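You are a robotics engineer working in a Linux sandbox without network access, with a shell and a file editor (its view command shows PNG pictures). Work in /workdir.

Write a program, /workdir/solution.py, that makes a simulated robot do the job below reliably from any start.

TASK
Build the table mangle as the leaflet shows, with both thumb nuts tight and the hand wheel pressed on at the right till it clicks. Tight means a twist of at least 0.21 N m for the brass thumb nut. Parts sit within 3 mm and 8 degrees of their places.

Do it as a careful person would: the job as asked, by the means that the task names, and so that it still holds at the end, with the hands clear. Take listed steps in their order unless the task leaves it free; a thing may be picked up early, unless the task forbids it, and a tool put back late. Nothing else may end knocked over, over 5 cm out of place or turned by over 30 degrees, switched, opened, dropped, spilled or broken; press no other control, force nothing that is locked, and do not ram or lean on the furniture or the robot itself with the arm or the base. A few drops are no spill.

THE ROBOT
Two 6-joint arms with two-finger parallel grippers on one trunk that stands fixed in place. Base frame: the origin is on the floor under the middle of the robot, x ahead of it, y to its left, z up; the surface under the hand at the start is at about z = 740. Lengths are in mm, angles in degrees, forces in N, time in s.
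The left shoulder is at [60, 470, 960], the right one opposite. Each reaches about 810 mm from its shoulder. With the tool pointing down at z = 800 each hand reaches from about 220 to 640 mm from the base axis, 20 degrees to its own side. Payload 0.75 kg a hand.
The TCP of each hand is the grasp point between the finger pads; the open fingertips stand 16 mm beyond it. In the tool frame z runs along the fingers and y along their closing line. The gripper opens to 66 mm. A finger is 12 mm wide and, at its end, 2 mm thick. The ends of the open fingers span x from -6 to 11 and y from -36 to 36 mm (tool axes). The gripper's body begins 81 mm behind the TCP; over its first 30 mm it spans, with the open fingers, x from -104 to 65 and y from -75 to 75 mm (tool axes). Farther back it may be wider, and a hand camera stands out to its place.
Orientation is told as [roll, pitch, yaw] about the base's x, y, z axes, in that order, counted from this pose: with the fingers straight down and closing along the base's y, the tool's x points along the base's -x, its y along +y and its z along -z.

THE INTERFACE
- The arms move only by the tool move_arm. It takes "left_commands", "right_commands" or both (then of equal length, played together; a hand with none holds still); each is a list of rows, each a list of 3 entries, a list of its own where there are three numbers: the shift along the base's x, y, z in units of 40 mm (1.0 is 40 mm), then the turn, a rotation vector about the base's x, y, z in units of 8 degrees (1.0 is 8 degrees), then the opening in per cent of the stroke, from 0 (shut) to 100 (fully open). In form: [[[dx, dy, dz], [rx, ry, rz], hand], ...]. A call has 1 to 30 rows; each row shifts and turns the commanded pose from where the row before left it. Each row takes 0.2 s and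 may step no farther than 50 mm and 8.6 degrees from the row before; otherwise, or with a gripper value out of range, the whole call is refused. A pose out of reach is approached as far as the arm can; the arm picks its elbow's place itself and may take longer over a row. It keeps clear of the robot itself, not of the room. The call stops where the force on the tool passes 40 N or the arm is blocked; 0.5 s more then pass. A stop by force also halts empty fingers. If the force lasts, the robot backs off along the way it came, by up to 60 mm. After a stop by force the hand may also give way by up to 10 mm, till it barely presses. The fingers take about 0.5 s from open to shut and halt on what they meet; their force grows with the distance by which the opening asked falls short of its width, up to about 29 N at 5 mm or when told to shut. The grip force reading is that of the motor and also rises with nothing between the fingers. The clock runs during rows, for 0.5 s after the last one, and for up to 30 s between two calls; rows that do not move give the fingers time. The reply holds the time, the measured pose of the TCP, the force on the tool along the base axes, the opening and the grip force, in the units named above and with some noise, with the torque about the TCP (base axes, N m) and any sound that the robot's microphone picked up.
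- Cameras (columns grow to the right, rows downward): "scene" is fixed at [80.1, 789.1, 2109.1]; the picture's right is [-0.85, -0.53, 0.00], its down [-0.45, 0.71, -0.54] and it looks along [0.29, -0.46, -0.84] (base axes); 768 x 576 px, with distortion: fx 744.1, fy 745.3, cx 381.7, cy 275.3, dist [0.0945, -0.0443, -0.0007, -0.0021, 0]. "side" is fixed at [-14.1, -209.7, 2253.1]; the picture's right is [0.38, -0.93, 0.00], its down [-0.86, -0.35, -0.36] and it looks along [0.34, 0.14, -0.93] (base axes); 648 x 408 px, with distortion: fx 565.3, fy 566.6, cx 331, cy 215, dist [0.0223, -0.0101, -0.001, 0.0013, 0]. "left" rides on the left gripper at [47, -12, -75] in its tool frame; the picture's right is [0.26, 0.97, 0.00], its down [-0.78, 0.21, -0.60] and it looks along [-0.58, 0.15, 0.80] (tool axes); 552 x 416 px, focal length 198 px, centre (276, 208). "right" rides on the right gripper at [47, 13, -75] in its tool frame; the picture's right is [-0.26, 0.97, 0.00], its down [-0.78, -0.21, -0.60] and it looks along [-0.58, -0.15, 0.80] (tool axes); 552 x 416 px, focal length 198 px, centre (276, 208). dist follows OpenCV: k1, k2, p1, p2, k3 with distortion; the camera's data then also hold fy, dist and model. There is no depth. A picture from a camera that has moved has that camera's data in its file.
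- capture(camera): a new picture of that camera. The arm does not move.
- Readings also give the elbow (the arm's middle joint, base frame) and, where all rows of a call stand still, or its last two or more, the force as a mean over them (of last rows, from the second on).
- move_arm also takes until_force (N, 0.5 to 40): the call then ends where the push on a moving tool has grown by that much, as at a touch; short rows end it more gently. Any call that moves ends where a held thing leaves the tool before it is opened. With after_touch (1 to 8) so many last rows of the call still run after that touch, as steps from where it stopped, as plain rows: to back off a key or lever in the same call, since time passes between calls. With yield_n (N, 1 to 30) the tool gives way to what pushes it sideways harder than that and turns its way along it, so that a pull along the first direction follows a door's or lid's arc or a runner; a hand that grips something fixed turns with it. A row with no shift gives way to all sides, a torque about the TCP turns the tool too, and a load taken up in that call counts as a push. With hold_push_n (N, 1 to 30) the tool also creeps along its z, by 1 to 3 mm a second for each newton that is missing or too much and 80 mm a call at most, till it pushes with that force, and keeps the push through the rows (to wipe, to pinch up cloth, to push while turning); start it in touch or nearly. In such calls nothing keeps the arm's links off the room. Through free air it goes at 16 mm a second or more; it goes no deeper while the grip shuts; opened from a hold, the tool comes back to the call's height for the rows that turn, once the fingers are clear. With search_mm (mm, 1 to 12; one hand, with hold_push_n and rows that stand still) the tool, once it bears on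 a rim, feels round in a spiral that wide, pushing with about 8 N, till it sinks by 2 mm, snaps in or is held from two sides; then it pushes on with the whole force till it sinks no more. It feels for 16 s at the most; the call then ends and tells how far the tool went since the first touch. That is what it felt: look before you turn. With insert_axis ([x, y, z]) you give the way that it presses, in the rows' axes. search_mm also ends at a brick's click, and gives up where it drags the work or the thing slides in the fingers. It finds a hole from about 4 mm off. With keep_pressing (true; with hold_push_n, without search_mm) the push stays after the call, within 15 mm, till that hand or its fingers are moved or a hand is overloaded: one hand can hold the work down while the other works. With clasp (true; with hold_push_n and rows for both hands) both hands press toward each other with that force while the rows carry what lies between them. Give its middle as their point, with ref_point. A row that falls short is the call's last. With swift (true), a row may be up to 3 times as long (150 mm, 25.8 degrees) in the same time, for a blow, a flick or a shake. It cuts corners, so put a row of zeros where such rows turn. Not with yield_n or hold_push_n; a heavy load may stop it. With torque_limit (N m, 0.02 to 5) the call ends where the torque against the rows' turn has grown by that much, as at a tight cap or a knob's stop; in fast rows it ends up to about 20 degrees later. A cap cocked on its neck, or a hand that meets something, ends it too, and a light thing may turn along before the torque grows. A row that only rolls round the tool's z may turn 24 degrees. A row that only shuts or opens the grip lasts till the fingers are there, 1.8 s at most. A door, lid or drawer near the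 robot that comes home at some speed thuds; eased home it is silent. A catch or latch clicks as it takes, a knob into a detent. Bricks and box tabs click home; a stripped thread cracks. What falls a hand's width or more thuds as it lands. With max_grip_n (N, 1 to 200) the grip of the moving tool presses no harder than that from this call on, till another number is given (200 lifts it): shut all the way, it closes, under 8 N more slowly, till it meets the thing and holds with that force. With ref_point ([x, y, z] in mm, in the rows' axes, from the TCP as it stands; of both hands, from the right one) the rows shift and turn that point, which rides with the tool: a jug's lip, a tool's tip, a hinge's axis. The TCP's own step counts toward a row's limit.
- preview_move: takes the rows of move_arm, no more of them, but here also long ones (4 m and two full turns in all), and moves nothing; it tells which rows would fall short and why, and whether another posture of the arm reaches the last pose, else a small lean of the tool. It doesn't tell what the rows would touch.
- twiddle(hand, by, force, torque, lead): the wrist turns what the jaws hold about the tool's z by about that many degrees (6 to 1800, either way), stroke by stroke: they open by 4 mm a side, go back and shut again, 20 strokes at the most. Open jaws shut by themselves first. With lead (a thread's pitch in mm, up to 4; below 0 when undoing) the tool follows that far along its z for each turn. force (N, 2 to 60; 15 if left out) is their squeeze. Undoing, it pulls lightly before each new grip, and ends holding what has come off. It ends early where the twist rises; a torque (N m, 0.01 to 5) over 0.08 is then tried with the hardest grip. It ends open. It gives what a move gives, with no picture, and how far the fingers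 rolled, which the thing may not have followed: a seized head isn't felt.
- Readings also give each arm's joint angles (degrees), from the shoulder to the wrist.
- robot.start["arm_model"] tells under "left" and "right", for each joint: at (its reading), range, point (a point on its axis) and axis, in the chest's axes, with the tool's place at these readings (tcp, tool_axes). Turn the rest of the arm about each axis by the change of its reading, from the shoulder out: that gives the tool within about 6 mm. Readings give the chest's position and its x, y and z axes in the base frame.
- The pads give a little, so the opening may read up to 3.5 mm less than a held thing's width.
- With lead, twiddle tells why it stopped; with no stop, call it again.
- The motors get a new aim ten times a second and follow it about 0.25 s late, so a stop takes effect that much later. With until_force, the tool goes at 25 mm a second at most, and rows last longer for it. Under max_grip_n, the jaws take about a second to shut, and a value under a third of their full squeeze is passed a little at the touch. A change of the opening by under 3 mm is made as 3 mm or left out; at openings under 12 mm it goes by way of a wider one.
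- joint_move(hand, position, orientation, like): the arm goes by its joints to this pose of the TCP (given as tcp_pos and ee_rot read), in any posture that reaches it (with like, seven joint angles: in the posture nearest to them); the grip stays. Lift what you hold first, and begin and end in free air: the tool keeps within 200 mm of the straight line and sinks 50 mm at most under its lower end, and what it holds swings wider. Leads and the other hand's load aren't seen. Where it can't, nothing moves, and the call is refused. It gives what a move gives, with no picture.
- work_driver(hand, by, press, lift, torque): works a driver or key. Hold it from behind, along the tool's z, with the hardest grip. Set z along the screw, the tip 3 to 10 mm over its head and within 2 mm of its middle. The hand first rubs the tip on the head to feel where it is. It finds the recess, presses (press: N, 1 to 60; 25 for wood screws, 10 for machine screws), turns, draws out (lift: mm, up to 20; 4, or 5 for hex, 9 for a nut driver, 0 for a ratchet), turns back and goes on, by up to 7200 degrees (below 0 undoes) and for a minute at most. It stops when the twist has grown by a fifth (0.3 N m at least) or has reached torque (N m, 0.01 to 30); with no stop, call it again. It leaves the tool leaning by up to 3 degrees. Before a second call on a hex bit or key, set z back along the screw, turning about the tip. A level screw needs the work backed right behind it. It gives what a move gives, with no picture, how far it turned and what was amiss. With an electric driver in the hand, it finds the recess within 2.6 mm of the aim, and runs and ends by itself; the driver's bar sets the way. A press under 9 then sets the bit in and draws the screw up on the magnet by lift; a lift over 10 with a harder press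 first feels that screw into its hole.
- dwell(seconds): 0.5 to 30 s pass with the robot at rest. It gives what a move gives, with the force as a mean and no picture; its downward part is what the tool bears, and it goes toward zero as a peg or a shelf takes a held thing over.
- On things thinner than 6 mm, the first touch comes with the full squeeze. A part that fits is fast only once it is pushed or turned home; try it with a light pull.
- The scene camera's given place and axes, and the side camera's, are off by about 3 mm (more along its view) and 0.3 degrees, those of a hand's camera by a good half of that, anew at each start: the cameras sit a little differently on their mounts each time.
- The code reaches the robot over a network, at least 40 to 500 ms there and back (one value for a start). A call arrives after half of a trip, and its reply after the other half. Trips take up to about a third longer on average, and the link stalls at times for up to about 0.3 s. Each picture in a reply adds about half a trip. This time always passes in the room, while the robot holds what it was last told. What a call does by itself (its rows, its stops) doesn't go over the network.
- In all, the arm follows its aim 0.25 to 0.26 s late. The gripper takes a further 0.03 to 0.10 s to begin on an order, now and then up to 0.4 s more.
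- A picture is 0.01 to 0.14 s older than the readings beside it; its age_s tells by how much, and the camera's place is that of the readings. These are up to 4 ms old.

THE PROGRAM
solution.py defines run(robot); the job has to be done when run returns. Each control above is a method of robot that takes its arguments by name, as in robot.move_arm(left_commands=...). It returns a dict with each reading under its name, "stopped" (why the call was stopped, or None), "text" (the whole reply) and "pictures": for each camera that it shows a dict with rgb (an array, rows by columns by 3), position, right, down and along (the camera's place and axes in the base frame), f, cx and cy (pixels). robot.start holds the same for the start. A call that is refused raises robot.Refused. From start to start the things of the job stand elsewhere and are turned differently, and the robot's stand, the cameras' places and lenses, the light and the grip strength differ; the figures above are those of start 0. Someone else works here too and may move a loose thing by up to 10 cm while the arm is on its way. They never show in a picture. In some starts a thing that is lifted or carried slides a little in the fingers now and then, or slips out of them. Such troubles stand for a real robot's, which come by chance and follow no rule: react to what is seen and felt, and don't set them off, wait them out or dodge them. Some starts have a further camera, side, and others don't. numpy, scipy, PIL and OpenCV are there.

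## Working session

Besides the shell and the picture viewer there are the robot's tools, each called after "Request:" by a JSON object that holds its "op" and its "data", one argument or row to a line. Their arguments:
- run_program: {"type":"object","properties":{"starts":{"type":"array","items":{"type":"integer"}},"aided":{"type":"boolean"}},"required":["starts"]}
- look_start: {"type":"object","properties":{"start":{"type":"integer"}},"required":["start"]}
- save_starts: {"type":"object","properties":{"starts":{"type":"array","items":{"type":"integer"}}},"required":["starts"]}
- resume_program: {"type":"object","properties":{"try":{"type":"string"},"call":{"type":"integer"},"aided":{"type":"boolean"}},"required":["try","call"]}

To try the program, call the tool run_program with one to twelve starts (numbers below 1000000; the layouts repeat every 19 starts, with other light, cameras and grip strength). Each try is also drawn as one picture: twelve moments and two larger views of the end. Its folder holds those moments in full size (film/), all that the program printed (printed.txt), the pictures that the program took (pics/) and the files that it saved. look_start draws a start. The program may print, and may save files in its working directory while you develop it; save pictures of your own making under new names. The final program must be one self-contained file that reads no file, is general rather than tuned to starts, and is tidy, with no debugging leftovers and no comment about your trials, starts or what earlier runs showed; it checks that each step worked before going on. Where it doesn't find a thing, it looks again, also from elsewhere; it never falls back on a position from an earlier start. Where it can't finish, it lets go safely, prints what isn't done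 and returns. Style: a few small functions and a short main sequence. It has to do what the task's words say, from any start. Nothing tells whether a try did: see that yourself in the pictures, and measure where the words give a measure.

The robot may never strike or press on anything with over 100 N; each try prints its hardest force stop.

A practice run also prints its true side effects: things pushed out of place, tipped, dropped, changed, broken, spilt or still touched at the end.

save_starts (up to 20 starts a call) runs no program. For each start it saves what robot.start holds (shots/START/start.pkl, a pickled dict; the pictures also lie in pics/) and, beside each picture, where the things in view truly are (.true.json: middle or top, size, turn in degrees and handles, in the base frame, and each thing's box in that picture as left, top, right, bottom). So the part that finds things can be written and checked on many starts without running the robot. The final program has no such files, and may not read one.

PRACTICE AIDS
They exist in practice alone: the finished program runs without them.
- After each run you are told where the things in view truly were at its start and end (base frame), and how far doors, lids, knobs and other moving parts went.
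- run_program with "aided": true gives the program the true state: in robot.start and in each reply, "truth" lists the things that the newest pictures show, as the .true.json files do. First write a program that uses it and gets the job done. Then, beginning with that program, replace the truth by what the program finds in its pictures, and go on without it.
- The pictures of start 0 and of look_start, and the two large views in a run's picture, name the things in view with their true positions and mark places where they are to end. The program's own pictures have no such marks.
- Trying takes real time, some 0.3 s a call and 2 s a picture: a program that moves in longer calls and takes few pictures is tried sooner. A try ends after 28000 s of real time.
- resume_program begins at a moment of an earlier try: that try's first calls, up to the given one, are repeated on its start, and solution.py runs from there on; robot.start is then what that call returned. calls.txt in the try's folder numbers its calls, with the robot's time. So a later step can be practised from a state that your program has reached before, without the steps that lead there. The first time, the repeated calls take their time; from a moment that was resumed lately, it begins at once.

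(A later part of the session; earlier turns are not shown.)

```bash
cd /workdir; cat src/g_parts.py; cat src/i_plan.py
```

```text
# ---------------------------------------------------------------- how parts are held and where they go

PAD = 3  # the middle of the pads, along the tool's x


class Part(Body):
    """A loose part.

    Its turns are the rotations that leave it the same, its look-alikes those that nearly do. Its play is how far
    it may be off as it enters its seat, its clearness how well its edges show, its squeeze the grip it bears."""

    def __init__(self, name, shape, turns, *grips, weight=0, play=1.2, clearness=1, squeeze=200, look_alikes=(0,)):
        super().__init__(shape)
        self.name, self.turns, self.look_alikes = name, np.array(turns), turn(Z, look_alikes)
        self.weight, self.play, self.clearness, self.squeeze = weight, play, clearness, squeeze
        self.lifting_reach = 730 - 27 * weight
        self.rests = [shift(z=28), shift(z=20)] if shape in ROLLERS else resting_poses(shape)
        self.in_tool, self.held_width, self.seated, self.last_seen, self.turns_done = None, 0, False, None, 0
        poses, widths, costs = map(np.array, zip(*itertools.chain(*grips)))
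        free = hand_gap('left', poses, np.minimum(widths + 10, STROKE), [Body(shape, np.eye(4))], 5) > 2
        self.grips, self.widths, self.costs = poses[free], widths[free], costs[free]

    def lose(self):
        self.last_seen, self.pose = self.middle(), None

    def all_grips(self):
        """Pose, width and cost of each grip, and the room that the hand needs with it."""
        return self.grips, self.widths, self.costs, np.full(len(self.grips), 1.5)


def resting_poses(shape):
    """The different poses in which the shape can lie on a table, the upright one first."""
    centre = np.average([hull.points.mean(0) for hull in shape.hulls], 0, [hull.volume for hull in shape.hulls])
    planes = ConvexHull(np.vstack([hull.points for hull in shape.hulls])).equations
    downs, heights, rests = planes[:, :3], -planes @ np.r_[centre, 1], {}
    stable = ((downs @ downs.T) * heights[:, None] < heights + 0.01).all(1) & (heights < 30)
    for i in sorted(np.flatnonzero(stable), key=lambda i: downs[i, 2]):
        if all(abs(heights[i] - height) > 0.02 for height in rests):
            tipped = Rotation.align_vectors([0, 0, -1], downs[i])[0].as_rotvec(degrees=True)
            rests[heights[i]] = pose_of(np.r_[0, 0, heights[i], tipped]) @ shift(*-centre)
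    return list(rests.values())


def pinches(axis, width, spots, depths=((5, 0), (10, 0.5)), spins=(0,)):
    """Tool pose, width and cost of each way to pinch along the axis, at each spot (x, y, z, cost)."""
    facing = (turn(Z, -90), np.eye(4), turn(X, 90))[axis]
    return [(turn(Z, spin) @ shift(x, y, z) @ facing @ turn(Y, lean) @ turn(Z, roll) @ shift(-PAD, 0, -depth),
             width, cost + extra)
            for (x, y, z, cost), (depth, extra), spin in itertools.product(spots, depths, spins)
            for lean in np.arange(0, 360, 6) for roll in (0, 180)]


def along_y(x, z, places, cost=0):
    """Spots along a long part; they cost more away from its middle."""
    return [(x, y, z, cost + (y / 35) ** 2) for y in places]


def hand_gap(hand, tools, widths, bodies, far):
    """Least distance of the hand from the bodies, at each tool pose and opening."""
    return np.min([gaps(shape, poses, bodies, spacing, far) for shape, poses, spacing in hand_pieces(hand, tools, widths)], axis=0)


def make_parts():
    half, upright, lying = turn(Z, [0, 180]), turn(Z, np.arange(0, 360, 10)), turn(Y, np.arange(0, 360, 8))
    middle, pan, board = (-30, -15, 0, 15, 30), (-55, -35, -15, 0, 15, 35, 55), (-45, -25, 0, 25, 45)
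    crosswise = pinches(X, 35.7, along_y(0, 12.5, (-10.5, 10.5), 3), ((5, 0),))
    pairs = [part for _ in range(2) for part in (
        Part('bearing', BEARING, half, pinches(Y, 25, [(0, 0, 10, 0), (-9, 0, 13, 0.4), (-12, 0, 19, 0.9)]), crosswise, play=2.5),
        Part('pressure block', BLOCK, half, pinches(Y, 25, [(0, 0, 12.5, 0), (-9, 0, 12.5, 0.5)]), crosswise, play=2.5),
        Part('buffer', BUFFER, upright, pinches(Y, 21.6, [(0, 0, 14, 0), (0, 0, 19, 0.6)], spins=(0, 5)), play=1.5, squeeze=10),
        Part('thumb nut', NUT, upright, pinches(Y, 27, [(0, 0, 12, 0)]), pinches(Y, 27, [(0, 0, 7.5, 4)], ((13, 0),))))]
    return [Part('cream roller', CREAM_ROLLER, [*lying, *(half[1] @ lying)], pinches(X, 40, along_y(0, 0, middle)), weight=4, play=3),
            Part('grey roller', GREY_ROLLER, lying, pinches(X, 40, along_y(0, 0, middle)), weight=3.5, play=3, look_alikes=(0, 180)),
            Part('top bar', BAR, half, pinches(X, 16, along_y(0, 18, middle)), pinches(Z, 7.7, along_y(-18, 3.8, middle, 0.5)),
                 weight=1.5),
            Part('hand wheel', WHEEL, half[:1], pinches(Y, 23.4, [(0, 0, 13, 0), (0, 0, 14.5, 0.5)], ((14, 0),), range(0, 360, 90)),
                 weight=0.7, look_alikes=range(0, 360, 10)),
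            Part('drip pan', PAN, half, pinches(X, 1.2, along_y(-28.1, 16, pan)), pinches(X, 57.4, along_y(0, 15, pan, 0.5)),
                 play=3, clearness=0.75),
            Part('feed board', BOARD, half, pinches(X, 41.6, along_y(0, 8, board), ((11, 0),)),
                 pinches(Z, 11.5, along_y(-8, 5.8, board)), weight=0.7, play=1.5),
            *pairs]


def way_down(seat, gate, above, short=0):
    """Poses of a part that is lowered to its seat: clear of it, about to enter, and where it is let go."""
    return [shift(z=height) @ seat for height in (above, gate, short)]


def pan_ways():
    """From the front; with its far side raised, the hand needs less reach."""
    tipped = [(a / 12, shift(-29, 0, 12) @ turn(Y, -a) @ shift(29)) for a in (0, 8, 16, 24)]
    return [(cost, [shift(-105, 0, 45) @ T, shift(z=12) @ T, T]) for cost, T in tipped]


def slide_ways(side, floor, shorts):
    """Down between the posts; where the arm cannot follow all the way, the part slides the rest."""
    return [(short / 12 + abs(yaw) / 2, way_down(shift(0, 95 * side, floor) @ turn(Z, yaw), 168.8 - floor, 186 - floor, short))
            for short in shorts for yaw in (0, -2.5, 2.5)]


def buffer_ways(block):
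    return [(short / 4, way_down(block @ shift(z=19.5), 27.3, 45, short)) for short in (0, 4, 8, 12)]


def roller_ways(height, gate):
    return [(abs(roll) / 30, [shift(z=218) @ turn(Y, roll), shift(z=gate) @ turn(Y, roll * (gate > 150)), shift(z=height)])
            for roll in (0, -20, 20)]


def bar_ways():
    return [(abs(a) / 6, way_down(shift(z=166.3 + 0.5 * abs(a)) @ turn(Y, a), 27, 42)) for a in (0, -5, 5, -10, 10)]


def nut_ways(side):
    return [(0, way_down(shift(-19.5 * side, 95 * side, 181.3), 12.5, 32))]


def board_ways():
    tipped = [(a / 6 + short / 8, shift(-52, 0, 67.6 + 0.2 * a) @ turn(Y, a), short) for a in (0, 4, 8) for short in (0, 4, 8)]
    return [(cost, [shift(-20, 0, 38) @ T, shift(z=19) @ T, shift(z=short) @ T]) for cost, T, short in tipped]


def wheel_ways(seat):
    return [(0, [seat @ shift(z=out) @ turn(Z, spin) for out in (42, 21, 0)]) for spin in range(0, 360, 10)]
# ---------------------------------------------------------------- choosing arms and grips

BACK_OFF, WIDE, NARROW = 40, 14, 8  # how far the hand draws back; how far the fingers open to take and to let go
SIGHT_LINE = unit(np.array([-44, 0, 81.0]))  # of a hand camera to a held part; depth along it is seen poorly
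Move = collections.namedtuple('Move', 'kind arm grip width bend way cost taker', defaults=[None])


def reach_cost(q):
    least = leeway(q).min(-1)
    return np.where(least > -1.5, 5 / (np.maximum(least, -1.5) + 3), np.inf)


class Moves:
    """All arms, grips and wrist bends with which a part may go along one of the ways, or back along it.

    A cost is a hope until its move has been checked. A hold is the number of an arm and a grip."""

    def __init__(self, kind, cell, part, grips, ways, spare):
        self.kind, self.arms, self.spare, self.part = kind, list(cell.arms.values()), spare, part
        self.grips, self.widths, grip_costs, self.least_gaps = grips
        self.obstacles = cell.things(part) + [cell.table, PLATFORM] + cell.unseen
        way_costs, self.ways = (np.array(column) for column in zip(*ways))
        ends = self.ways[:, -1] @ self.grips[:, None]
        hopes = np.array([[reach_cost(arm.joints(ends, bend)[:, :, None]) for bend in (1, -1)] for arm in self.arms])
        self.arm, flipped, self.grip, self.way = np.nonzero(np.isfinite(hopes))
        self.bend, self.hold = 1 - 2 * flipped, 2 * self.grip + self.arm
        self.fee = way_costs[self.way] + grip_costs[self.grip] / 2
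        if kind == 'put':
            sight = ends[self.grip, self.way, :3, :3] @ SIGHT_LINE
            ahead = unit(self.ways[:, -1, :3, 3] - self.ways[:, -2, :3, 3])[self.way]
            self.fee += 1.2 * norm(np.cross(sight, ahead), axis=1)
        self.cost = self.fee + hopes[np.isfinite(hopes)] + 0.25
        self.checked = np.zeros(len(self.cost), bool)

    def check(self, chosen):
        for number, arm in enumerate(self.arms):
            i = chosen[self.arm[chosen] == number]
            way, g = self.ways[self.way[i]], self.grip[i]
            tools = np.insert(way, -1, (way[:, -2] + way[:, -1]) / 2, axis=1) @ self.grips[g, None]
            tools = np.concatenate([tools, tools[:, -1:] @ [shift(z=-BACK_OFF * k) for k in (0, 0.5, 1)]], 1)
            q, count = arm.joints(tools, self.bend[i, None]), tools.shape[1]
            opening = np.minimum(self.widths[g, None] + self.spare * (np.arange(count) >= count - 3), STROKE)
            gap = np.where(abs(np.diff(q, axis=1)).max((1, 2)) < 50, 12.0, 0)
            for coarse, k in itertools.product((6, 1), np.roll(range(count), 3)):
                alive = np.flatnonzero(gap > self.least_gaps[g])
                for shape, poses, spacing in arm.pieces(q[alive, k], opening[alive, k]):
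                    gap[alive] = np.minimum(gap[alive], gaps(shape, poses, self.obstacles, spacing * coarse, 12))
            strain = arm.strain(q, None if self.kind == 'slide' else self.part).max(1)
            cost = self.fee[i] + reach_cost(q) + 3 / np.maximum(gap, 1) + 2 * np.maximum(strain - MOST_STRAIN + 1, 0)
            self.cost[i] = np.where((gap > self.least_gaps[g]) & ((strain < MOST_STRAIN) | (self.kind == 'put')), cost, np.inf)
        self.checked[chosen] = True

    def move(self, i):
        g = self.grip[i]
        return Move(self.kind, self.arms[self.arm[i]], self.grips[g], self.widths[g], self.bend[i],
                    self.ways[self.way[i]], self.cost[i])


class Handovers:
    """Pairs of moves with which one arm may pass a part to the other in the air."""

    def __init__(self, cell, part, grips, wishes, count=40000):
        u = cell.random.uniform
        poses = turn(Y, u(-50, 50, 40)) @ turn(Z, u(0, 360, 40)) @ turn(X, u(-15, 15, 40))
        poses[:, :3, 3] = u([380, -80, 980], [440, 80, 1040], (40, 3))
        self.moves = m = Moves('pass', cell, part, grips, [(0, [pose, pose]) for pose in poses], WIDE)
        pairs = [np.zeros((2, 0), int)]
        for way, arm in itertools.product(range(40), range(2)):
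            odds = [np.exp(-m.cost - wish[m.hold]) * (m.way == way) * (m.arm == (arm + k) % 2) for k, wish in enumerate(wishes)]
            if min(map(np.sum, odds)) > 0:
                pairs.append([cell.random.choice(len(p), count // 80, p=p / p.sum()) for p in odds])
        self.giver, self.taker = np.hstack(pairs)
        self.cost, self.checked = m.cost[self.giver] + m.cost[self.taker], np.zeros(len(self.giver), bool)

    def check(self, chosen):
        m = self.moves
        for number in range(2):
            i = chosen[m.arm[self.giver[chosen]] == number]
            gap = np.full(len(i), 25.0)
            for backs in ((0, 0), (0, BACK_OFF), (BACK_OFF, 0)):
                alive, pieces = np.flatnonzero(gap > 12), []
                for arm, j, back in zip(np.roll(m.arms, number), (self.giver[i[alive]], self.taker[i[alive]]), backs):
                    q = arm.joints(m.ways[m.way[j], -1] @ m.grips[m.grip[j]] @ shift(z=-back), m.bend[j])
                    gap[alive] *= leeway(q) > 3
                    pieces.append(arm.pieces(np.nan_to_num(q), m.widths[m.grip[j]] + WIDE)[1:])
                for (a, at, spacing), (b, there, _) in itertools.product(*pieces):
                    gap[alive] = np.minimum(gap[alive], gaps(a, inv(there) @ at, [Body(b, np.eye(4))], 3 * spacing, 25))
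            self.cost[i] += np.where(gap > 12, 25 / np.maximum(gap, 1) - 1, np.inf)
        self.checked[chosen] = True

    def move(self, i):
        return self.moves.move(self.giver[i])._replace(taker=self.moves.move(self.taker[i]), cost=self.cost[i])


def least_by(keys, costs, count):
    least = np.full(count, np.inf)
    np.minimum.at(least, keys, costs)
    return least


def cheapest(start, chain, limit):
    """Cost and moves of the cheapest path through the chain, if it is under the limit.

    Each link is a table with the states that its moves lead from and to; start is the cost of each first state."""
    size = len(start) + 1000
    for turn_number in range(40):
        costs = [table.cost + 0.12 * turn_number * ~table.checked + 1e-9 * np.arange(len(table.cost)) for table, _, _ in chain]
        before, after = [start[chain[0][1]]], [0]
        for (_, _, out), (_, into, _), cost in zip(chain, chain[1:], costs):
            before.append(least_by(out, before[-1] + cost, size)[into])
        for (_, into, _), (_, _, out), cost in zip(chain[::-1], chain[-2::-1], costs[::-1]):
            after.insert(0, least_by(into, after[0] + cost, size)[out])
        totals = [sum(terms) for terms in zip(before, costs, after)]
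        if totals[0].min(initial=np.inf) > limit + 0.12 * turn_number * len(chain):
            break
        best = [(table, total.argmin()) for (table, _, _), total in zip(chain, totals)]
        if all(table.checked[i] for table, i in best):
            return totals[0].min(), [table.move(i) for table, i in best]
        for (table, _, _), total in zip(chain, totals):
            i = np.flatnonzero(~table.checked & (total < np.inf))
            table.check(i[np.argsort(total[i])[:int(80 * 1.5 ** min(turn_number, 10))]])
    return np.inf, None


def lifts(poses, turns):
    return [(0, [shift(z=30) @ pose @ T, pose @ T]) for pose in poses for T in turns]


def is_vacant(cell, part, places, keep_free=()):
    """At which of the poses the part would lie on the table, with room around it."""
    corners = carry(inv(cell.table.pose) @ places, part.shape.corners)
    inside = (corners[..., 0] > TABLE.corners[0, 0] + 3) & (abs(corners[..., 1]) < TABLE.corners[-1, 1] - 60)
    return inside.all(1) & (gaps(part.shape, places, [*cell.things(part), *keep_free], 8, 40) > 25)


def free_places(cell, part, any_side=False):
    """Where the part may lie on the table, upright or on any side, near the front edge and between the arms."""
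    rests = part.rests[1:] if part.shape in ROLLERS else part.rests if any_side else part.rests[:1]
    poses = [turn(Z, yaw) @ rest for rest in rests
             for yaw in range(0, 360 if rest[2, 2] < 0.99 else 1 if part.shape in (NUT, BUFFER) else 180, 20)]
    places = np.array([cell.table.pose @ shift(x, y) @ pose
                       for x, y, pose in itertools.product((-245, -220, -195), range(-220, 200, 30), poses)])
    return cell.random.permutation(places[is_vacant(cell, part, places)])[:min(10 + 6 * len(poses), 60 * len(rests))]


def route(cell, part, ways):
    """The moves that bring the part to the end of one of the ways: directly, or changing grip on the way."""
    ways, holder = [(cost, np.array(way) @ T) for cost, way in ways for T in part.turns], cell.holder(part)
    grips = part.all_grips()
    start, first, found = np.zeros(2 * len(part.grips)), [], (np.inf, None)
    if holder:
        held, number = [np.array([x]) for x in (inv(part.in_tool), part.held_width, 0, 0.3)], int(holder.hand == 'right')
        put = Moves('put', cell, part, held, ways, NARROW)
        found = cheapest(np.where(np.arange(2) == number, 0, np.inf), [(put, put.hold, put.hold)], 20)
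        if found[0] < 6:
            return found[1]
        grips = [np.concatenate(pair) for pair in zip(grips, held)]
        start = np.where(np.arange(len(start) + 2) == len(start) + number, 0, np.inf)
    else:
        take = Moves('take', cell, part, grips, lifts([part.pose], part.turns), WIDE)
        first = [(take, take.hold, take.hold)]
    put = Moves('put', cell, part, grips, ways, NARROW)
    last = [(put, put.hold, put.hold)]

    def consider(fee, middle):
        nonlocal found
        cost, moves = cheapest(start + fee, first + middle + last, min(found[0], 40))
        found = min(found, (cost, moves), key=lambda pair: pair[0])

    def laid(any_side):
        places, turns = free_places(cell, part, any_side), part.turns[::len(part.turns) // 12 or 1]
        lay = Moves('lay', cell, part, grips, lifts([*places, np.eye(4)], turns), WIDE)
        return [(lay, lay.hold, lay.way // len(turns)), (lay, lay.way // len(turns), lay.hold)]

    if not holder:
        consider(0, [])
    if found[0] > 7:
        consider(3, laid(False))
    if found[0] > 10 and part.shape.radius > 60:
        sources = start + (least_by(take.hold, take.cost, len(start)) if first else 0)
        goals = least_by(put.hold, put.cost, len(start))
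        for stages in ([sources, goals], [sources, np.zeros(len(start)), goals]):
            if found[0] > 4 + 4 * len(stages):
                tables = [Handovers(cell, part, grips, wishes) for wishes in itertools.pairwise(stages)]
                consider(4 * len(tables), [(h, h.moves.hold[h.giver], h.moves.hold[h.taker]) for h in tables])
    for times in (1, 2, 3):
        if not found[1]:
            consider(3 * times, laid(True) * times)
    if not found[1]:
        raise NoWay(f'no way to bring the {part.name} to its place')
    return found[1]
```

```bash
cd /workdir; cat src/k_hand.py; cat src/l_fasten.py src/l_rest.py src/m_job.py
```

```text
# ---------------------------------------------------------------- taking and placing

SLIPPED, HELD = np.array([3, 0.7, 3, 1.5, 7, 1.5]), np.array([1.5, 0.7, 1.5, 1, 2.5, 1])
OFFERED = np.array([2.5, 2.5, 2.5, 1.2, 1.2, 1.2])


def sight_loose(cell, arm, part, first):
    """Corrects the pose of a part that is about to be taken; returns how it has moved."""
    view, giver, before = cell.look(arm), cell.holder(part), part.pose
    screens, pivot = cell.screens(arm, part), shift(*part.middle())
    if not first:
        fit = Fit(part, [view], screens, (OFFERED if giver else LYING) / 2, pivot)
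    elif giver:
        fit = best_fit(part, [view], screens, OFFERED, pivot)
    else:
        fit = fit_lying(part, part.pose, [view], screens, ROUGHLY_LYING)
    cell.note('loose', part, view, fit)
    if fit.score < 0.45 * part.clearness:
        if not giver:
            part.lose()
        raise Trouble(f'the {part.name} was not where it had been')
    part.pose = fit.pose
    if giver:
        part.in_tool = inv(giver.tool()) @ part.pose
    return part.pose @ inv(before)


def fit_held(part, view, screens):
    """Fits a held part as it lay; if that is clearly better, as having slid, or swung round between the pads."""
    pivot = view.tool() @ shift(PAD, 0, 6)
    fit, slid = Fit(part, [view], screens, HELD, pivot), best_fit(part, [view], screens, SLIPPED, pivot)
    fit = slid if slid.score > fit.score + 0.04 else fit
    if fit.score < 0.55 * part.clearness:
        bodies = [Body(part.shape, pivot @ turn(Y, a) @ inv(pivot) @ part.pose) for a in range(-60, 61, 15)]
        swung = max((best_fit(body, [view], screens, 1.3 * SLIPPED, pivot) for body in bodies), key=lambda fit: fit.score)
        fit = swung if swung.score > fit.score + 0.12 else fit
    return fit


def sight_held(cell, arm, at_frame=False):
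    """Measures how the part lies in the hand and, at the frame, where the hand truly is."""
    part, view = arm.load, cell.look(arm)
    fit = fit_held(part, view, cell.screens(arm, part))
    cell.note('held', part, view, fit)
    if fit.score > 0.35 * part.clearness:
        part.in_tool = inv(arm.tool()) @ fit.pose
    if at_frame:
        before = view.pose
        cell.note('frame', cell.frame, view, cell.register(view))
        arm.drift = view.pose @ inv(before) @ arm.drift


def grasp(cell, part, move):
    """Goes to the part, looks at it again and shuts the fingers on it."""
    arm, goal, part.pose = move.arm, move.way[-1] @ move.grip, move.way[-1]
    arm.set_fingers(move.width + WIDE)
    cell.travel(arm, arm.joints(goal @ shift(z=-BACK_OFF), move.bend))
    seen = sight_loose(cell, arm, part, True) @ goal
    if norm(step_between(goal, seen)) > 9:
        raise Trouble(f'the {part.name} lies otherwise than was thought')
    cell.note('settle', arm.settle(seen @ shift(z=-BACK_OFF), ROUGH))
    arm.glide(seen @ shift(z=-4))
    cell.note('glide', step_between(arm.tool(), seen @ shift(z=-4)))
    seen = sight_loose(cell, arm, part, False) @ seen
    cell.note('settle', arm.settle(seen))
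    arm.set_fingers(0, max_grip_n=part.squeeze)
    cell.note('width', arm.width, move.width, arm.reply[arm.hand + '_grip_force'], step_between(arm.tool(), seen))
    if not -4 < arm.width - move.width < 3:
        arm.set_fingers(move.width + WIDE)
        arm.glide(arm.tool() @ shift(z=-BACK_OFF))
        raise Trouble(f'the fingers missed the {part.name}')
    part.in_tool, part.held_width = inv(arm.tool()) @ part.pose, move.width
    arm.load = part
    part.in_tool[1, 3] -= (part.in_tool @ move.grip)[1, 3]


def let_go(cell, arm, spare):
    """Opens the fingers and draws the hand back along them."""
    cell.things()
    part, arm.load = arm.load, None
    arm.drive([arm.q])
    arm.set_fingers(part.held_width + spare)
    arm.glide(arm.tool() @ shift(z=-BACK_OFF))


def take(cell, part, move):
    cell.park(cell.other(move.arm))
    grasp(cell, part, move)
    move.arm.glide(shift(z=30) @ move.arm.tool())
    sight_held(cell, move.arm)


def hand_over(cell, part, move):
    giver, taker = move.arm, move.taker.arm
    cell.park(taker)
    cell.travel(giver, giver.joints(move.way[-1] @ move.grip, move.bend))
    giver.settle(move.way[-1] @ move.grip, ROUGH)
    sight_held(cell, giver)
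    width = part.held_width
    grasp(cell, part, move.taker._replace(way=[giver.tool() @ part.in_tool]))
    giver.load = None
    giver.set_fingers(width + WIDE)
    giver.glide(giver.tool() @ shift(z=-BACK_OFF))
    cell.park(giver)
    sight_held(cell, taker)


def lay(cell, part, move):
    arm = move.arm
    cell.travel(arm, arm.joints(move.way[0] @ move.grip, move.bend))
    sight_held(cell, arm)
    goal = move.way[-1] @ inv(part.in_tool)
    arm.glide(shift(z=6) @ goal)
    arm.glide(shift(z=-4) @ goal, 4)
    cell.note('lay', step_between(goal, arm.tool()))
    let_go(cell, arm, WIDE)
    part.pose = move.way[-1]


def fetch(cell, part, ways):
    """Gets the part into a hand that can put it in; returns that move."""
    for _ in range(10):
        for lost in [lost for lost in cell.parts if lost.pose is None]:
            find_again(cell, lost)
        if part.shape in ROLLERS:
            bring_near(cell, part)
        move = route(cell, part, ways)[0]
        cell.note('move', move)
        if move.kind == 'put':
            return move
        {'take': take, 'pass': hand_over, 'lay': lay}[move.kind](cell, part, move)
    raise Trouble(f'no good grip on the {part.name}')


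def misfit(part, pose, goal, axis):
    """How far a corner of the part at the pose is off the goal at most, across the axis and along it."""
    off = carry(pose, part.shape.corners) - carry(goal, part.shape.corners)
    return norm(np.cross(off, axis), axis=1).max(), abs(off @ axis).max()


def approach(cell, arm, near, gate, axis):
    """Brings the load to the gate in small steps, so that the joints stay wound the same way.

    Returns the shift by which the arm has to be led to get there."""
    part, lead = arm.load, np.eye(4)
    for gain, tolerance in zip((0.7, 0.4, 0.3, 0.2), np.array([0.6, 0.8, 1, 1.3]) * part.play):
        arm.glide(lead @ near @ inv(part.in_tool))
        for share in (0.4, 0.7, 1):
            arm.drive([arm.joints(lead @ stepped(near, share * step_between(near, gate)) @ inv(part.in_tool))])
        pose = arm.tool() @ part.in_tool
        cell.note('approach', step_between(gate, pose), lead[:3, 3])
        if misfit(part, pose, gate, axis)[0] < tolerance or arm.strain(arm.q) > MOST_STRAIN:
            break
        lead = shift(*np.clip(gain * (gate - pose)[:3, 3], -3, 3)) @ lead
    return lead


def slide_in(cell, arm, gate, end):
    """Steps the load on toward the end till it is there or held up; returns whether it got there."""
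    part, free, back = arm.load, arm.force, step_between(end, gate)
    length, axis = norm(back[:3]), -unit(back[:3])
    aim = left = (end - arm.tool() @ part.in_tool)[:3, 3] @ axis
    while left > 0.7 and left - aim < 22:
        guided = 8 < left < length - 9
        if (free - arm.force) @ axis > (15 if guided else 8) and left - aim > 3:
            break
        aim = min(aim, left + 2) - (min(8, left - 6) if guided else 2.5)
        arm.drive([arm.joints(stepped(end, back * aim / length) @ inv(part.in_tool))])
        left = (end - arm.tool() @ part.in_tool)[:3, 3] @ axis
        cell.note('slide', round(left, 1), round(aim, 1), step_between(end, arm.tool() @ part.in_tool), arm.force - free)
    if left > 3.5:
        return False
    sight_held(cell, arm, at_frame=True)
    cell.note('misfit', np.array(misfit(part, arm.tool() @ part.in_tool, end, axis)))
    return max(misfit(part, arm.tool() @ part.in_tool, end, axis)) < 6


def pushing(arm, force):
    """A level force with that component; what the waist cannot give of it comes from stretching the arm."""
    out = (arm.tool()[:3, 3] - shoulder(arm.hand)) * [1, 1, 0]
    excess = abs(np.cross(out, force)[2]) / 1000 / MOST_WAIST_TORQUE
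    return force if excess < 1 else (force + out * (excess - 1) * (force @ force) / (out @ force)) / excess


def press_on(cell, arm, gate, end):
    """Steps the load on, pushing ever harder where it is held up; returns whether it snapped in."""
    part, axis = arm.load, unit(end[:3, 3] - gate[:3, 3])
    arm.heard, depth, aim, push = '', 0, 0, 0
    for _ in range(90):
        aim = (depth if push else max(aim, depth)) + 1.3
        try:
            arm.drive([arm.joints(shift(*aim * axis) @ gate @ inv(part.in_tool))], push=pushing(arm, push * axis))
        except Stopped:
            push = min(push, 15)
        off = (arm.tool() @ part.in_tool - gate)[:3, 3]
        cell.note('press', push, round(aim, 1), off, arm.force, arm.heard)
        if arm.heard or depth < 12 and (push > 7 or norm(np.cross(off, axis)) > 3.5):
            break
        if off @ axis < aim - (0.9 if push else 2.5):
            push = push + 1.5 if push < 31 else 15
        depth = max(depth, off @ axis)
    arm.drive([arm.q])
    return 'snap' in arm.heard


def withdraw(arm, to, axis):
    """Draws the load back along the axis, as far as the pose."""
    back = (to - arm.tool() @ arm.load.in_tool)[:3, 3] @ axis
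    arm.glide(shift(*back * axis) @ arm.tool(), 6)


def check_grip(part, move):
    if norm(step_between(move.grip, inv(part.in_tool)) / [7, 7, 7, 12, 12, 12]) > 1:
        raise Trouble(f'the {part.name} has shifted in the fingers')


def insert(cell, part, move):
    """Brings the part along its way; where it catches at the gate, it tries a little to the sides."""
    arm, (hover, gate, end) = move.arm, move.way
    axis = unit(end[:3, 3] - gate[:3, 3])
    near = stepped(gate, 11 * step_between(gate, hover) / norm(hover[:3, 3] - gate[:3, 3]))
    cell.travel(arm, arm.joints(hover @ move.grip, move.bend))
    sight_held(cell, arm, at_frame=True)
    check_grip(part, move)
    arm.settle(hover @ inv(part.in_tool), ROUGH, point=part.in_tool)
    across = unit(np.cross(axis, arm.tool()[:3, :3] @ SIGHT_LINE + [0.01, 0.02, 0]))
    for depth, side in ((0, 0), (0, 0), (-2, 0), (2, 0), (0, 2), (0, -2), (-4, 0), (4, 0)):
        aside = shift(*depth * np.cross(axis, across) + side * across)
        arm.glide(near @ inv(part.in_tool))
        sight_held(cell, arm, at_frame=True)
        check_grip(part, move)
        aside = approach(cell, arm, aside @ near, aside @ gate, axis) @ aside
        if (press_on if part.shape is WHEEL else slide_in)(cell, arm, aside @ gate, aside @ end):
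            return
        cell.note('poke')
        withdraw(arm, near, axis)
    arm.glide(hover @ inv(part.in_tool))
    raise Trouble(f'the {part.name} does not go in')


def fit_seated(cell, view, part, seat):
    """Whether the view shows the part at the seat."""
    part.pose = min((seat @ T for T in part.turns), key=lambda T: norm(step_between(part.pose, T)[3:]))
    cell.note('frame', cell.frame, view, cell.register(view))
    screens = cell.screens(cell.arms[view.hand], part)
    fit = Fit(part, [view], screens, np.array([1.5, 1.5, 2.5, 3, 3, 3]), shift(*part.middle()), (5, 3, 2, 2))
    cell.note('seat', part, view, fit)
    return fit.score > 0.4 * part.clearness and norm(fit.step[:3]) < 3.5 and norm(fit.step[3:]) < 8


def is_seated(cell, arm, part, seat):
    """Looks whether the part sits at the seat; if it does not seem so, again from elsewhere."""
    if fit_seated(cell, cell.look(arm), part, seat):
        return True
    points = carry(part.pose, part.shape.skin(5 + part.shape.radius / 10))
    views = (cell.go_look(arm, points, (130, 200), flattest=15, steepest=55) for _ in range(2))
    return any(fit_seated(cell, view, part, seat) for view in views)


def recover(cell):
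    """Takes note of a load that is no longer between the fingers."""
    for arm in cell.arms.values():
        part = arm.load
        if part:
            arm.set_fingers(0)
            if arm.width < max(part.held_width - 5, 1.2):
                print(f'the {part.name} slipped out of the fingers')
                cell.things()
                part.lose()
                arm.load = None


def mount(cell, part, ways, seat):
    """Puts the part in its seat, whatever goes wrong on the way."""
    for _ in range(8):
        try:
            move = fetch(cell, part, ways)
            insert(cell, part, move)
            let_go(cell, move.arm, NARROW)
            part.seated = is_seated(cell, move.arm, part, seat)
            if part.seated:
                return
            part.lose()
            raise Trouble(f'the {part.name} does not sit right')
        except Trouble as trouble:
            print(trouble)
            recover(cell)
            if isinstance(trouble, NoWay) and part.pose is not None and not cell.holder(part):
                part.lose()
    raise Trouble(f'the {part.name} is not in its place')
# ---------------------------------------------------------------- screwing

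PITCH, THREAD_LENGTH, STROKE_STEP, NUT_WIDTH = 1.0, 6.0, 4, 27
TIGHT = 0.27  # N m; the task's twist, with a margin for the reading


def longest_run(flags, most):
    """Indices of the longest run of true flags; of its middle, if it is longer than most."""
    runs = [list(run) for flag, run in itertools.groupby(range(len(flags)), flags.__getitem__) if flag]
    run = max(runs, key=len, default=[])
    return run[max(0, (len(run) - most) // 2):][:most]


def plan_stroke(cell, nut, seat):
    """The arm, its bend and the tool poses of the longest clockwise stroke about the stud."""
    strokes, around = [], seat @ turn(Z, -np.arange(0, 480, STROKE_STEP)) @ shift(z=13)
    nut.pose = seat
    for arm, bend, roll, tilt in itertools.product(cell.arms.values(), (1, -1), (0, 180), range(0, 90, 4)):
        tools = around @ turn(Y, 180 - tilt) @ turn(Z, roll) @ shift(-PAD, 0, -10)
        q, clear = arm.joints(tools, bend), arm.joints(shift(z=THREAD_LENGTH) @ tools @ shift(z=-BACK_OFF), bend)
        good = ((leeway(q) > 2) & (leeway(clear) > 0) & (q[:, 2] > 27) & (q[:, 1] < 65)
                & (abs(np.gradient(q, axis=0)).max(1) < 15) & (abs(clear - q).max(1) < 45))
        if good.any():
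            good[good] = cell.room(arm, q[good], NUT_WIDTH + WIDE, 4, with_other=False) > 2
            run = longest_run(good, 30)
            strokes.append((len(run) - tilt / 30, arm, bend, tools[run]))
    merit, *stroke = max(strokes, key=lambda stroke: stroke[0], default=[0])
    if merit < 6:
        raise Trouble(f'no arm can turn the {nut.name}')
    return stroke


def twist(arm, seat):
    """The torque on the hand about the stud, the friction of the joints included."""
    return arm.torque[2] + np.cross((arm.tool() - seat)[:3, 3], arm.force)[2] / 1000


def bears_twist(cell, arm, seat, path, friction):
    """Twists the nut ever harder; returns whether it comes to resist with the torque asked."""
    arm.set_fingers(0)
    for q in path[2:14:2]:
        arm.drive([q])
        cell.note('twist', round(twist(arm, seat) - friction, 2), round(friction, 2), arm.torque[2], arm.force, arm.width)
        if twist(arm, seat) - friction > TIGHT:
            return True
    return False


def screw_down(cell, nut, seat):
    """Turns the nut stroke by stroke till it is tight."""
    arm, bend, tools = plan_stroke(cell, nut, seat)
    cell.note('stroke', arm.hand, bend, len(tools), np.degrees(np.arccos(-tools[0, 2, 2])))
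    cell.park(cell.other(arm))
    arm.set_fingers(NUT_WIDTH + WIDE, max_grip_n=nut.squeeze)

    def stroke():
        return shift(z=max(THREAD_LENGTH - PITCH * nut.turns_done, 0)) @ tools

    cell.travel(arm, arm.joints(stroke()[0] @ shift(z=-BACK_OFF), bend))
    arm.glide(stroke()[0])
    resists, tight, frictions = False, False, [0.1]
    while not tight and nut.turns_done < 10:
        path = arm.joints(stroke())
        miss = arm.settle(stroke()[0], np.array([3, 3, 3.5, 4, 4, 4]), 3)
        try:
            if resists:
                resists, tight = False, bears_twist(cell, arm, seat, path, np.median(frictions))
            else:
                arm.drive(path[1:], fingers=0, torque_limit=TIGHT)
                resists = twist(arm, seat) > np.median(frictions) + TIGHT / 2
                frictions += [] if resists else [twist(arm, seat)]
        except Stopped:
            resists = True
        reached = norm(path - arm.q, axis=1).argmin()
        nut.turns_done += reached * STROKE_STEP / 360
        cell.note('turn', round(nut.turns_done, 2), reached, miss[:3], round(twist(arm, seat), 2), arm.torque[2], arm.force, arm.width)
        arm.drive(path[reached::-1], fingers=NUT_WIDTH + WIDE)
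    arm.glide(stroke()[0] @ shift(z=-BACK_OFF))
    if not (tight and is_seated(cell, arm, nut, seat)):
        raise Trouble(f'the {nut.name} did not come tight')
# ---------------------------------------------------------------- bringing the rollers within reach


def set_aside(cell, part, keep_free):
    """Lays the part down near where it lies, clear of the bodies."""
    steps = grid(240, 20)
    places = pose_of(steps) @ part.pose
    order = np.argsort(norm(steps, axis=1))
    places = places[order[is_vacant(cell, part, places[order], keep_free)]][:12]
    if not len(places):
        raise Trouble(f'there is no room to set the {part.name} aside')
    lay(cell, part, fetch(cell, part, lifts(places, part.turns[:1])))


def slide_rest(cell, riders, step):
    """Slides the rest over the table by the step, holding the nearest roller down in it."""
    handle = min(riders[1:], key=lambda roller: roller.middle()[0])
    ways = [(0, [pose_of(step) @ handle.pose @ T, handle.pose @ T]) for T in handle.turns]
    moves = Moves('slide', cell, handle, handle.all_grips(), ways, WIDE)
    found = cheapest(np.zeros(2 * len(handle.grips)), [(moves, moves.hold, moves.hold)], 20)[1]
    if not found:
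        raise Trouble('no arm can slide the roller rest')
    arm = found[0].arm
    cell.note('move', found[0])
    cell.park(cell.other(arm))
    grasp(cell, handle, found[0])
    arm.load, start = None, arm.tool()
    try:
        arm.glide(pose_of(step) @ start, 4, push=np.array([0, 0, -8]))
        cell.note('slid', step_between(start, arm.tool()), step, arm.force)
    finally:
        for body in riders:
            body.pose = shift(*step_between(start, arm.tool())[:2]) @ body.pose
        arm.drive([arm.q], fingers=handle.held_width + WIDE)
        arm.glide(arm.tool() @ shift(z=-BACK_OFF))


def bring_near(cell, roller):
    """Gets the rest to where an arm can lift the roller off it, as near to its first place as may be."""
    riders = [cell.rest] + [part for part in cell.things() if part.shape in ROLLERS and not cell.holder(part)
                            and norm(part.middle() - cell.rest.middle()) < 70]
    steps = grid(150, 5)
    reach = np.min([norm((roller.middle() - shoulder(hand))[:2] + steps[:, :2], axis=1) for hand in SIDE], axis=0)
    astray, still = norm((cell.rest.pose - cell.rest_home)[:3, 3] + steps[:, :3], axis=1), ~steps.any(1)
    costs = np.where(reach < roller.lifting_reach + 5 * still, astray - 36 * still, np.inf)
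    if roller not in riders or still[costs.argmin()]:
        return

    def brushes(thing, steps):
        return np.min([gaps(body.shape, pose_of(steps * share) @ body.pose, [thing], 8)
                       for body in riders for share in (0.25, 0.5, 0.75, 1)], axis=0) < 7

    loose = [part for part in cell.things(*riders) if part in cell.parts and not part.seated]
    for thing in cell.things(*riders):
        costs[brushes(thing, steps)] += 15 if thing in loose else np.inf
    if costs.min() == np.inf:
        raise Trouble('there is no room to slide the roller rest')
    step = steps[costs.argmin()]
    cell.note('rest step', step, [part.name for part in loose if brushes(part, step[None])])
    for part in loose:
        if brushes(part, step[None]):
            set_aside(cell, part, [Body(body.shape, pose_of(step) @ body.pose) for body in riders])
    slide_rest(cell, riders, step)
# ---------------------------------------------------------------- the job

Step = collections.namedtuple('Step', 'name side ways seat')


def steps():
    """The leaflet's steps, with ways and seats in the frame's axes."""
    sides, wheel = (-1, 1), shift(0, -123.5, 69.4) @ turn(X, 90)
    return [Step('drip pan', 0, pan_ways(), shift(z=12)),
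            *[Step('bearing', s, slide_ways(s, 49.5, (0, 25, 50)), shift(0, 95 * s, 49.5)) for s in sides],
            Step('grey roller', 0, roller_ways(69.5, 86), shift(z=69.5)),
            Step('cream roller', 0, roller_ways(109.7, 182), shift(z=109.7)),
            *[Step('pressure block', s, slide_ways(s, 122, (0, 20)), shift(0, 95 * s, 122)) for s in sides],
            *[Step('buffer', s, buffer_ways(shift(0, 95 * s, 122)), shift(0, 95 * s, 141.5)) for s in sides],
            Step('top bar', 0, bar_ways(), shift(z=166.3)),
            *[Step('thumb nut', s, nut_ways(s), shift(-19.5 * s, 95 * s, 181.3)) for s in sides],
            Step('feed board', 0, board_ways(), shift(-52, 0, 68)),
            Step('hand wheel', 0, wheel_ways(wheel), wheel)]


def pick_part(cell, step):
    """The loose part for the step; of two, the one that lies more to the step's side."""
    loose = [part for part in cell.parts if part.name == step.name and not part.seated]
    return max(loose, key=lambda part: -np.inf if part.pose is None else step.side * part.pose[1, 3])


def carry_out(cell, step):
    part, seat = pick_part(cell, step), cell.frame.pose @ step.seat
    mount(cell, part, [(cost, cell.frame.pose @ np.array(way)) for cost, way in step.ways], seat)
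    if part.shape is NUT:
        screw_down(cell, part, seat @ shift(z=-THREAD_LENGTH))


def clear_hands(cell):
    """Lays down what a hand still holds and takes both arms away from the table."""
    for arm in cell.arms.values():
        try:
            if arm.load:
                lay(cell, arm.load, fetch(cell, arm.load, lifts(free_places(cell, arm.load), arm.load.turns)))
            cell.park(arm)
        except Trouble as trouble:
            print(trouble)


def run(robot):
    cell, to_do = Cell(robot), steps()
    try:
        cell.find_frame()
        find_parts(cell)
        while to_do:
            carry_out(cell, to_do[0])
            to_do.pop(0)
    except Trouble as trouble:
        print(f'{trouble}; not done:', ', '.join(step.name for step in to_do))
    clear_hands(cell)
```

```bash
cd /workdir; cat w/rp.py; cat w/hooks.py | head -120; cat w/job.py; cat w/build.py; cat w/go.sh
```

```text
"replay a run with its own solution.py; usage: rp.py run [patchfile]"
import sys,os,pickle,cv2,types
run_dir='/workdir/runs/'+sys.argv[1]; os.makedirs('/tmp/rp',exist_ok=True); os.chdir('/tmp/rp')
exec(compile(open(run_dir+'/solution.py').read(),'solution.py','exec'))
_f=open('/workdir/w/fake.py').read(); load=lambda p:pickle.load(open(p,'rb')); exec(_f[_f.index('class Replay'):])
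if len(sys.argv)>2: exec(open('/workdir/'+sys.argv[2]).read())
run(Replay(run_dir+'/log.pkl'))
# ---- DEV HOOKS
import pickle,time,traceback,sys,os
np.set_printoptions(precision=1,suppress=True,linewidth=200,legacy='1.25')
_src=open('/workdir/w/P.py').read(); exec(_src[_src.index('def draw('):])
class Rec:
    def __init__(s,robot):
        s._r=robot; s.start=robot.start; s.Refused=robot.Refused; s.log=[('start',{},s.pack(robot.start))]; s.n=0; s.t=0; s.truth=robot.start.get('truth')
    def pack(s,r):
        r=dict(r)
        if r.get('pictures'): r['pictures']={k:{**p,'rgb':cv2.imencode('.png',p['rgb'],[cv2.IMWRITE_PNG_COMPRESSION,1])[1]} for k,p in r['pictures'].items() if k in SIDE}
        return r
    def __getattr__(s,name):
        def call(**kw):
            try: r=getattr(s._r,name)(**kw)
            except s.Refused as e: s.log.append((name,kw,{'refused':str(e)})); say('REFUSED',name,e,np.array(kw.get('like',0))); raise
            s.n+=1; s.t=r.get('t',s.t); s.log.append((name,kw,s.pack(r)))
            if r.get('heard') or r.get('stopped'): say('EVENT',r.get('heard'),r.get('stopped'))
            if r.get('truth'): s.truth=r['truth']
            return r
        return call
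def recorded(body):
    def run(robot):
        R=robot if type(robot).__name__=='Replay' else Rec(robot); globals()['ROBOT']=R; t=time.process_time()
        try: body(R)
        except Exception: traceback.print_exc(file=sys.stdout)
        print('cpu',round(time.process_time()-t),'calls',R.n)
        if R is not robot: pickle.dump(R.log,open('log.pkl','wb')); print('\n'*3000)
    return run
def say(*a): print(f'[{ROBOT.n} {ROBOT.t:.0f}s]',*a,flush=True)
def desc(o):
    T=o.way[-1]@o.grip; q=o.arm.joints(np.array(o.way)@o.grip,o.bend)
    return f"{o.kind}:{o.arm.hand[0]} c{o.cost:.1f} w{o.width:.0f} t{np.degrees(np.arccos(-T[2,2])):.0f} az{np.degrees(np.arctan2(T[1,2],T[0,2])):.0f}{'v^'[int(T[2,0]>0)]} L{leeway(q).min():.0f} z{o.way[-1][2,3]-740:.0f}"+(' >'+desc(o.taker) if o.taker else '')
SHEET=[]
def note(cell,kind,*a):
    if kind=='search': say('search',a[0].name,[round(m,2) for m,_ in a[1][:4]],a[1] and round(a[1][0][1].score,2),a[1] and xyz(a[1][0][1].pose))
    elif kind=='move': say(desc(a[0]))
    elif len(a)==3 and isinstance(a[2],Fit):
        body,view,fit=a; say(kind,getattr(body,'name',''),view.hand,f'{fit.score:.2f} {fit.met}',step_between(inv(fit.pivot)@body.pose,inv(fit.pivot)@fit.pose) if kind=='held' else fit.step,'sd',np.sqrt(np.diag(inv(fit.weight))))
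        b=body if kind=='frame' else fit.body
        try: SHEET.append(draw(view,[b],cell.things(body),size=330,pad=25,text=f'{ROBOT.n} {kind} {fit.score:.2f}'))
        except Exception as e: pass
    else: say(kind,*a)
Cell.note=note
def flush_sheet(name):
    if SHEET: tile(SHEET[:25],f'sheet_{name}.jpg',5); del SHEET[:25]
    if SHEET: flush_sheet(name+'b')
def snapshot(cell,k):
    names={id(p):i for i,p in enumerate(cell.parts)}
    arms={h:{**{n:v for n,v in a.__dict__.items() if n not in('robot','load','reply')},'load':names.get(id(a.load))} for h,a in cell.arms.items()}
    parts=[{n:v for n,v in p.__dict__.items() if n in('pose','in_tool','held_width','seated','last_seen','turns_done')} for p in cell.parts]
    pickle.dump(dict(arms=arms,parts=parts,frame=cell.frame.pose,rest=cell.rest.pose,home=cell.rest_home,k=k,n=ROBOT.n,start=START),open(f'snap_{k}.pkl','wb')); say('== SNAP',k)
def restore(path,robot=None):
    import types
    S=pickle.load(open(path,'rb')); c=Cell(types.SimpleNamespace(start=S['start'])); c.robot=robot; globals()['START']=S['start']
    for p,d in zip(c.parts,S['parts']): p.__dict__.update(d)
    for h,a in c.arms.items():
        a.__dict__.update({n:v for n,v in S['arms'][h].items() if n not in('band','wound','wound_doubt')}); a.robot=robot; robot and a.read(robot.start); a.aim=S['arms'][h].get('aim',forward(h,a.q)); a.load=None if a.load is None else c.parts[a.load]
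    c.frame.pose=c.table.pose=S['frame']; c.rest.pose=S['rest']; c.rest_home=S.get('home',S['rest']); c.unseen=[Body(LEAFLET_ZONE,c.frame.pose)]
    if robot: robot.n=S['n']
    return c,S['k']
def begin(robot,resume=None):
    if resume: return restore(resume,robot)
    globals()['START']={**{k:v for k,v in robot.start.items() if k!='pictures'},'pictures':{h:{**robot.start['pictures'][h],'rgb':None} for h in SIDE}}
    c=Cell(robot); c.find_frame(); say('frame',xyz(c.frame.pose),len(c.sightings),[a.errors for a in c.arms.values()]); del SHEET[:]
    find_parts(c); return c,0
def job(robot):
    c,k0=begin(robot,RESUME); FIX(c)
    for k,step in enumerate(steps()):
        if k<k0 or k in SKIP: continue
        snapshot(c,k)
        if k>LAST: return
        say('=====',k,step.name,step.side)
        try: carry_out(c,step)
        except Trouble as t:
            say('FAILED',t); snapshot(c,100+k); return
        finally: flush_sheet(str(k))
    clear_hands(c); say('ALL DONE')
RESUME=None; LAST=99; SKIP=[]; FIX=lambda c:None
run=recorded(job)
import glob,sys
mode=sys.argv[1] if len(sys.argv)>1 else 'dev'
text='\n\n'.join(open(f).read().rstrip('\n')+'\n' for f in sorted(glob.glob('/workdir/src/[a-z]_*.py')))
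if mode!='final':
    text+='\n\n'+open('/workdir/w/hooks.py').read()
    if mode!='dev': text+='\n\n'+open(mode).read()
open('/workdir/solution.py','w').write(text); compile(text,'solution.py','exec'); print(len(text.splitlines()),'lines')
#!/bin/bash
# usage: go.sh 'python config lines'
cd /workdir; (cat w/job.py; echo "$1") > w/cur.py; python w/build.py w/cur.py
```

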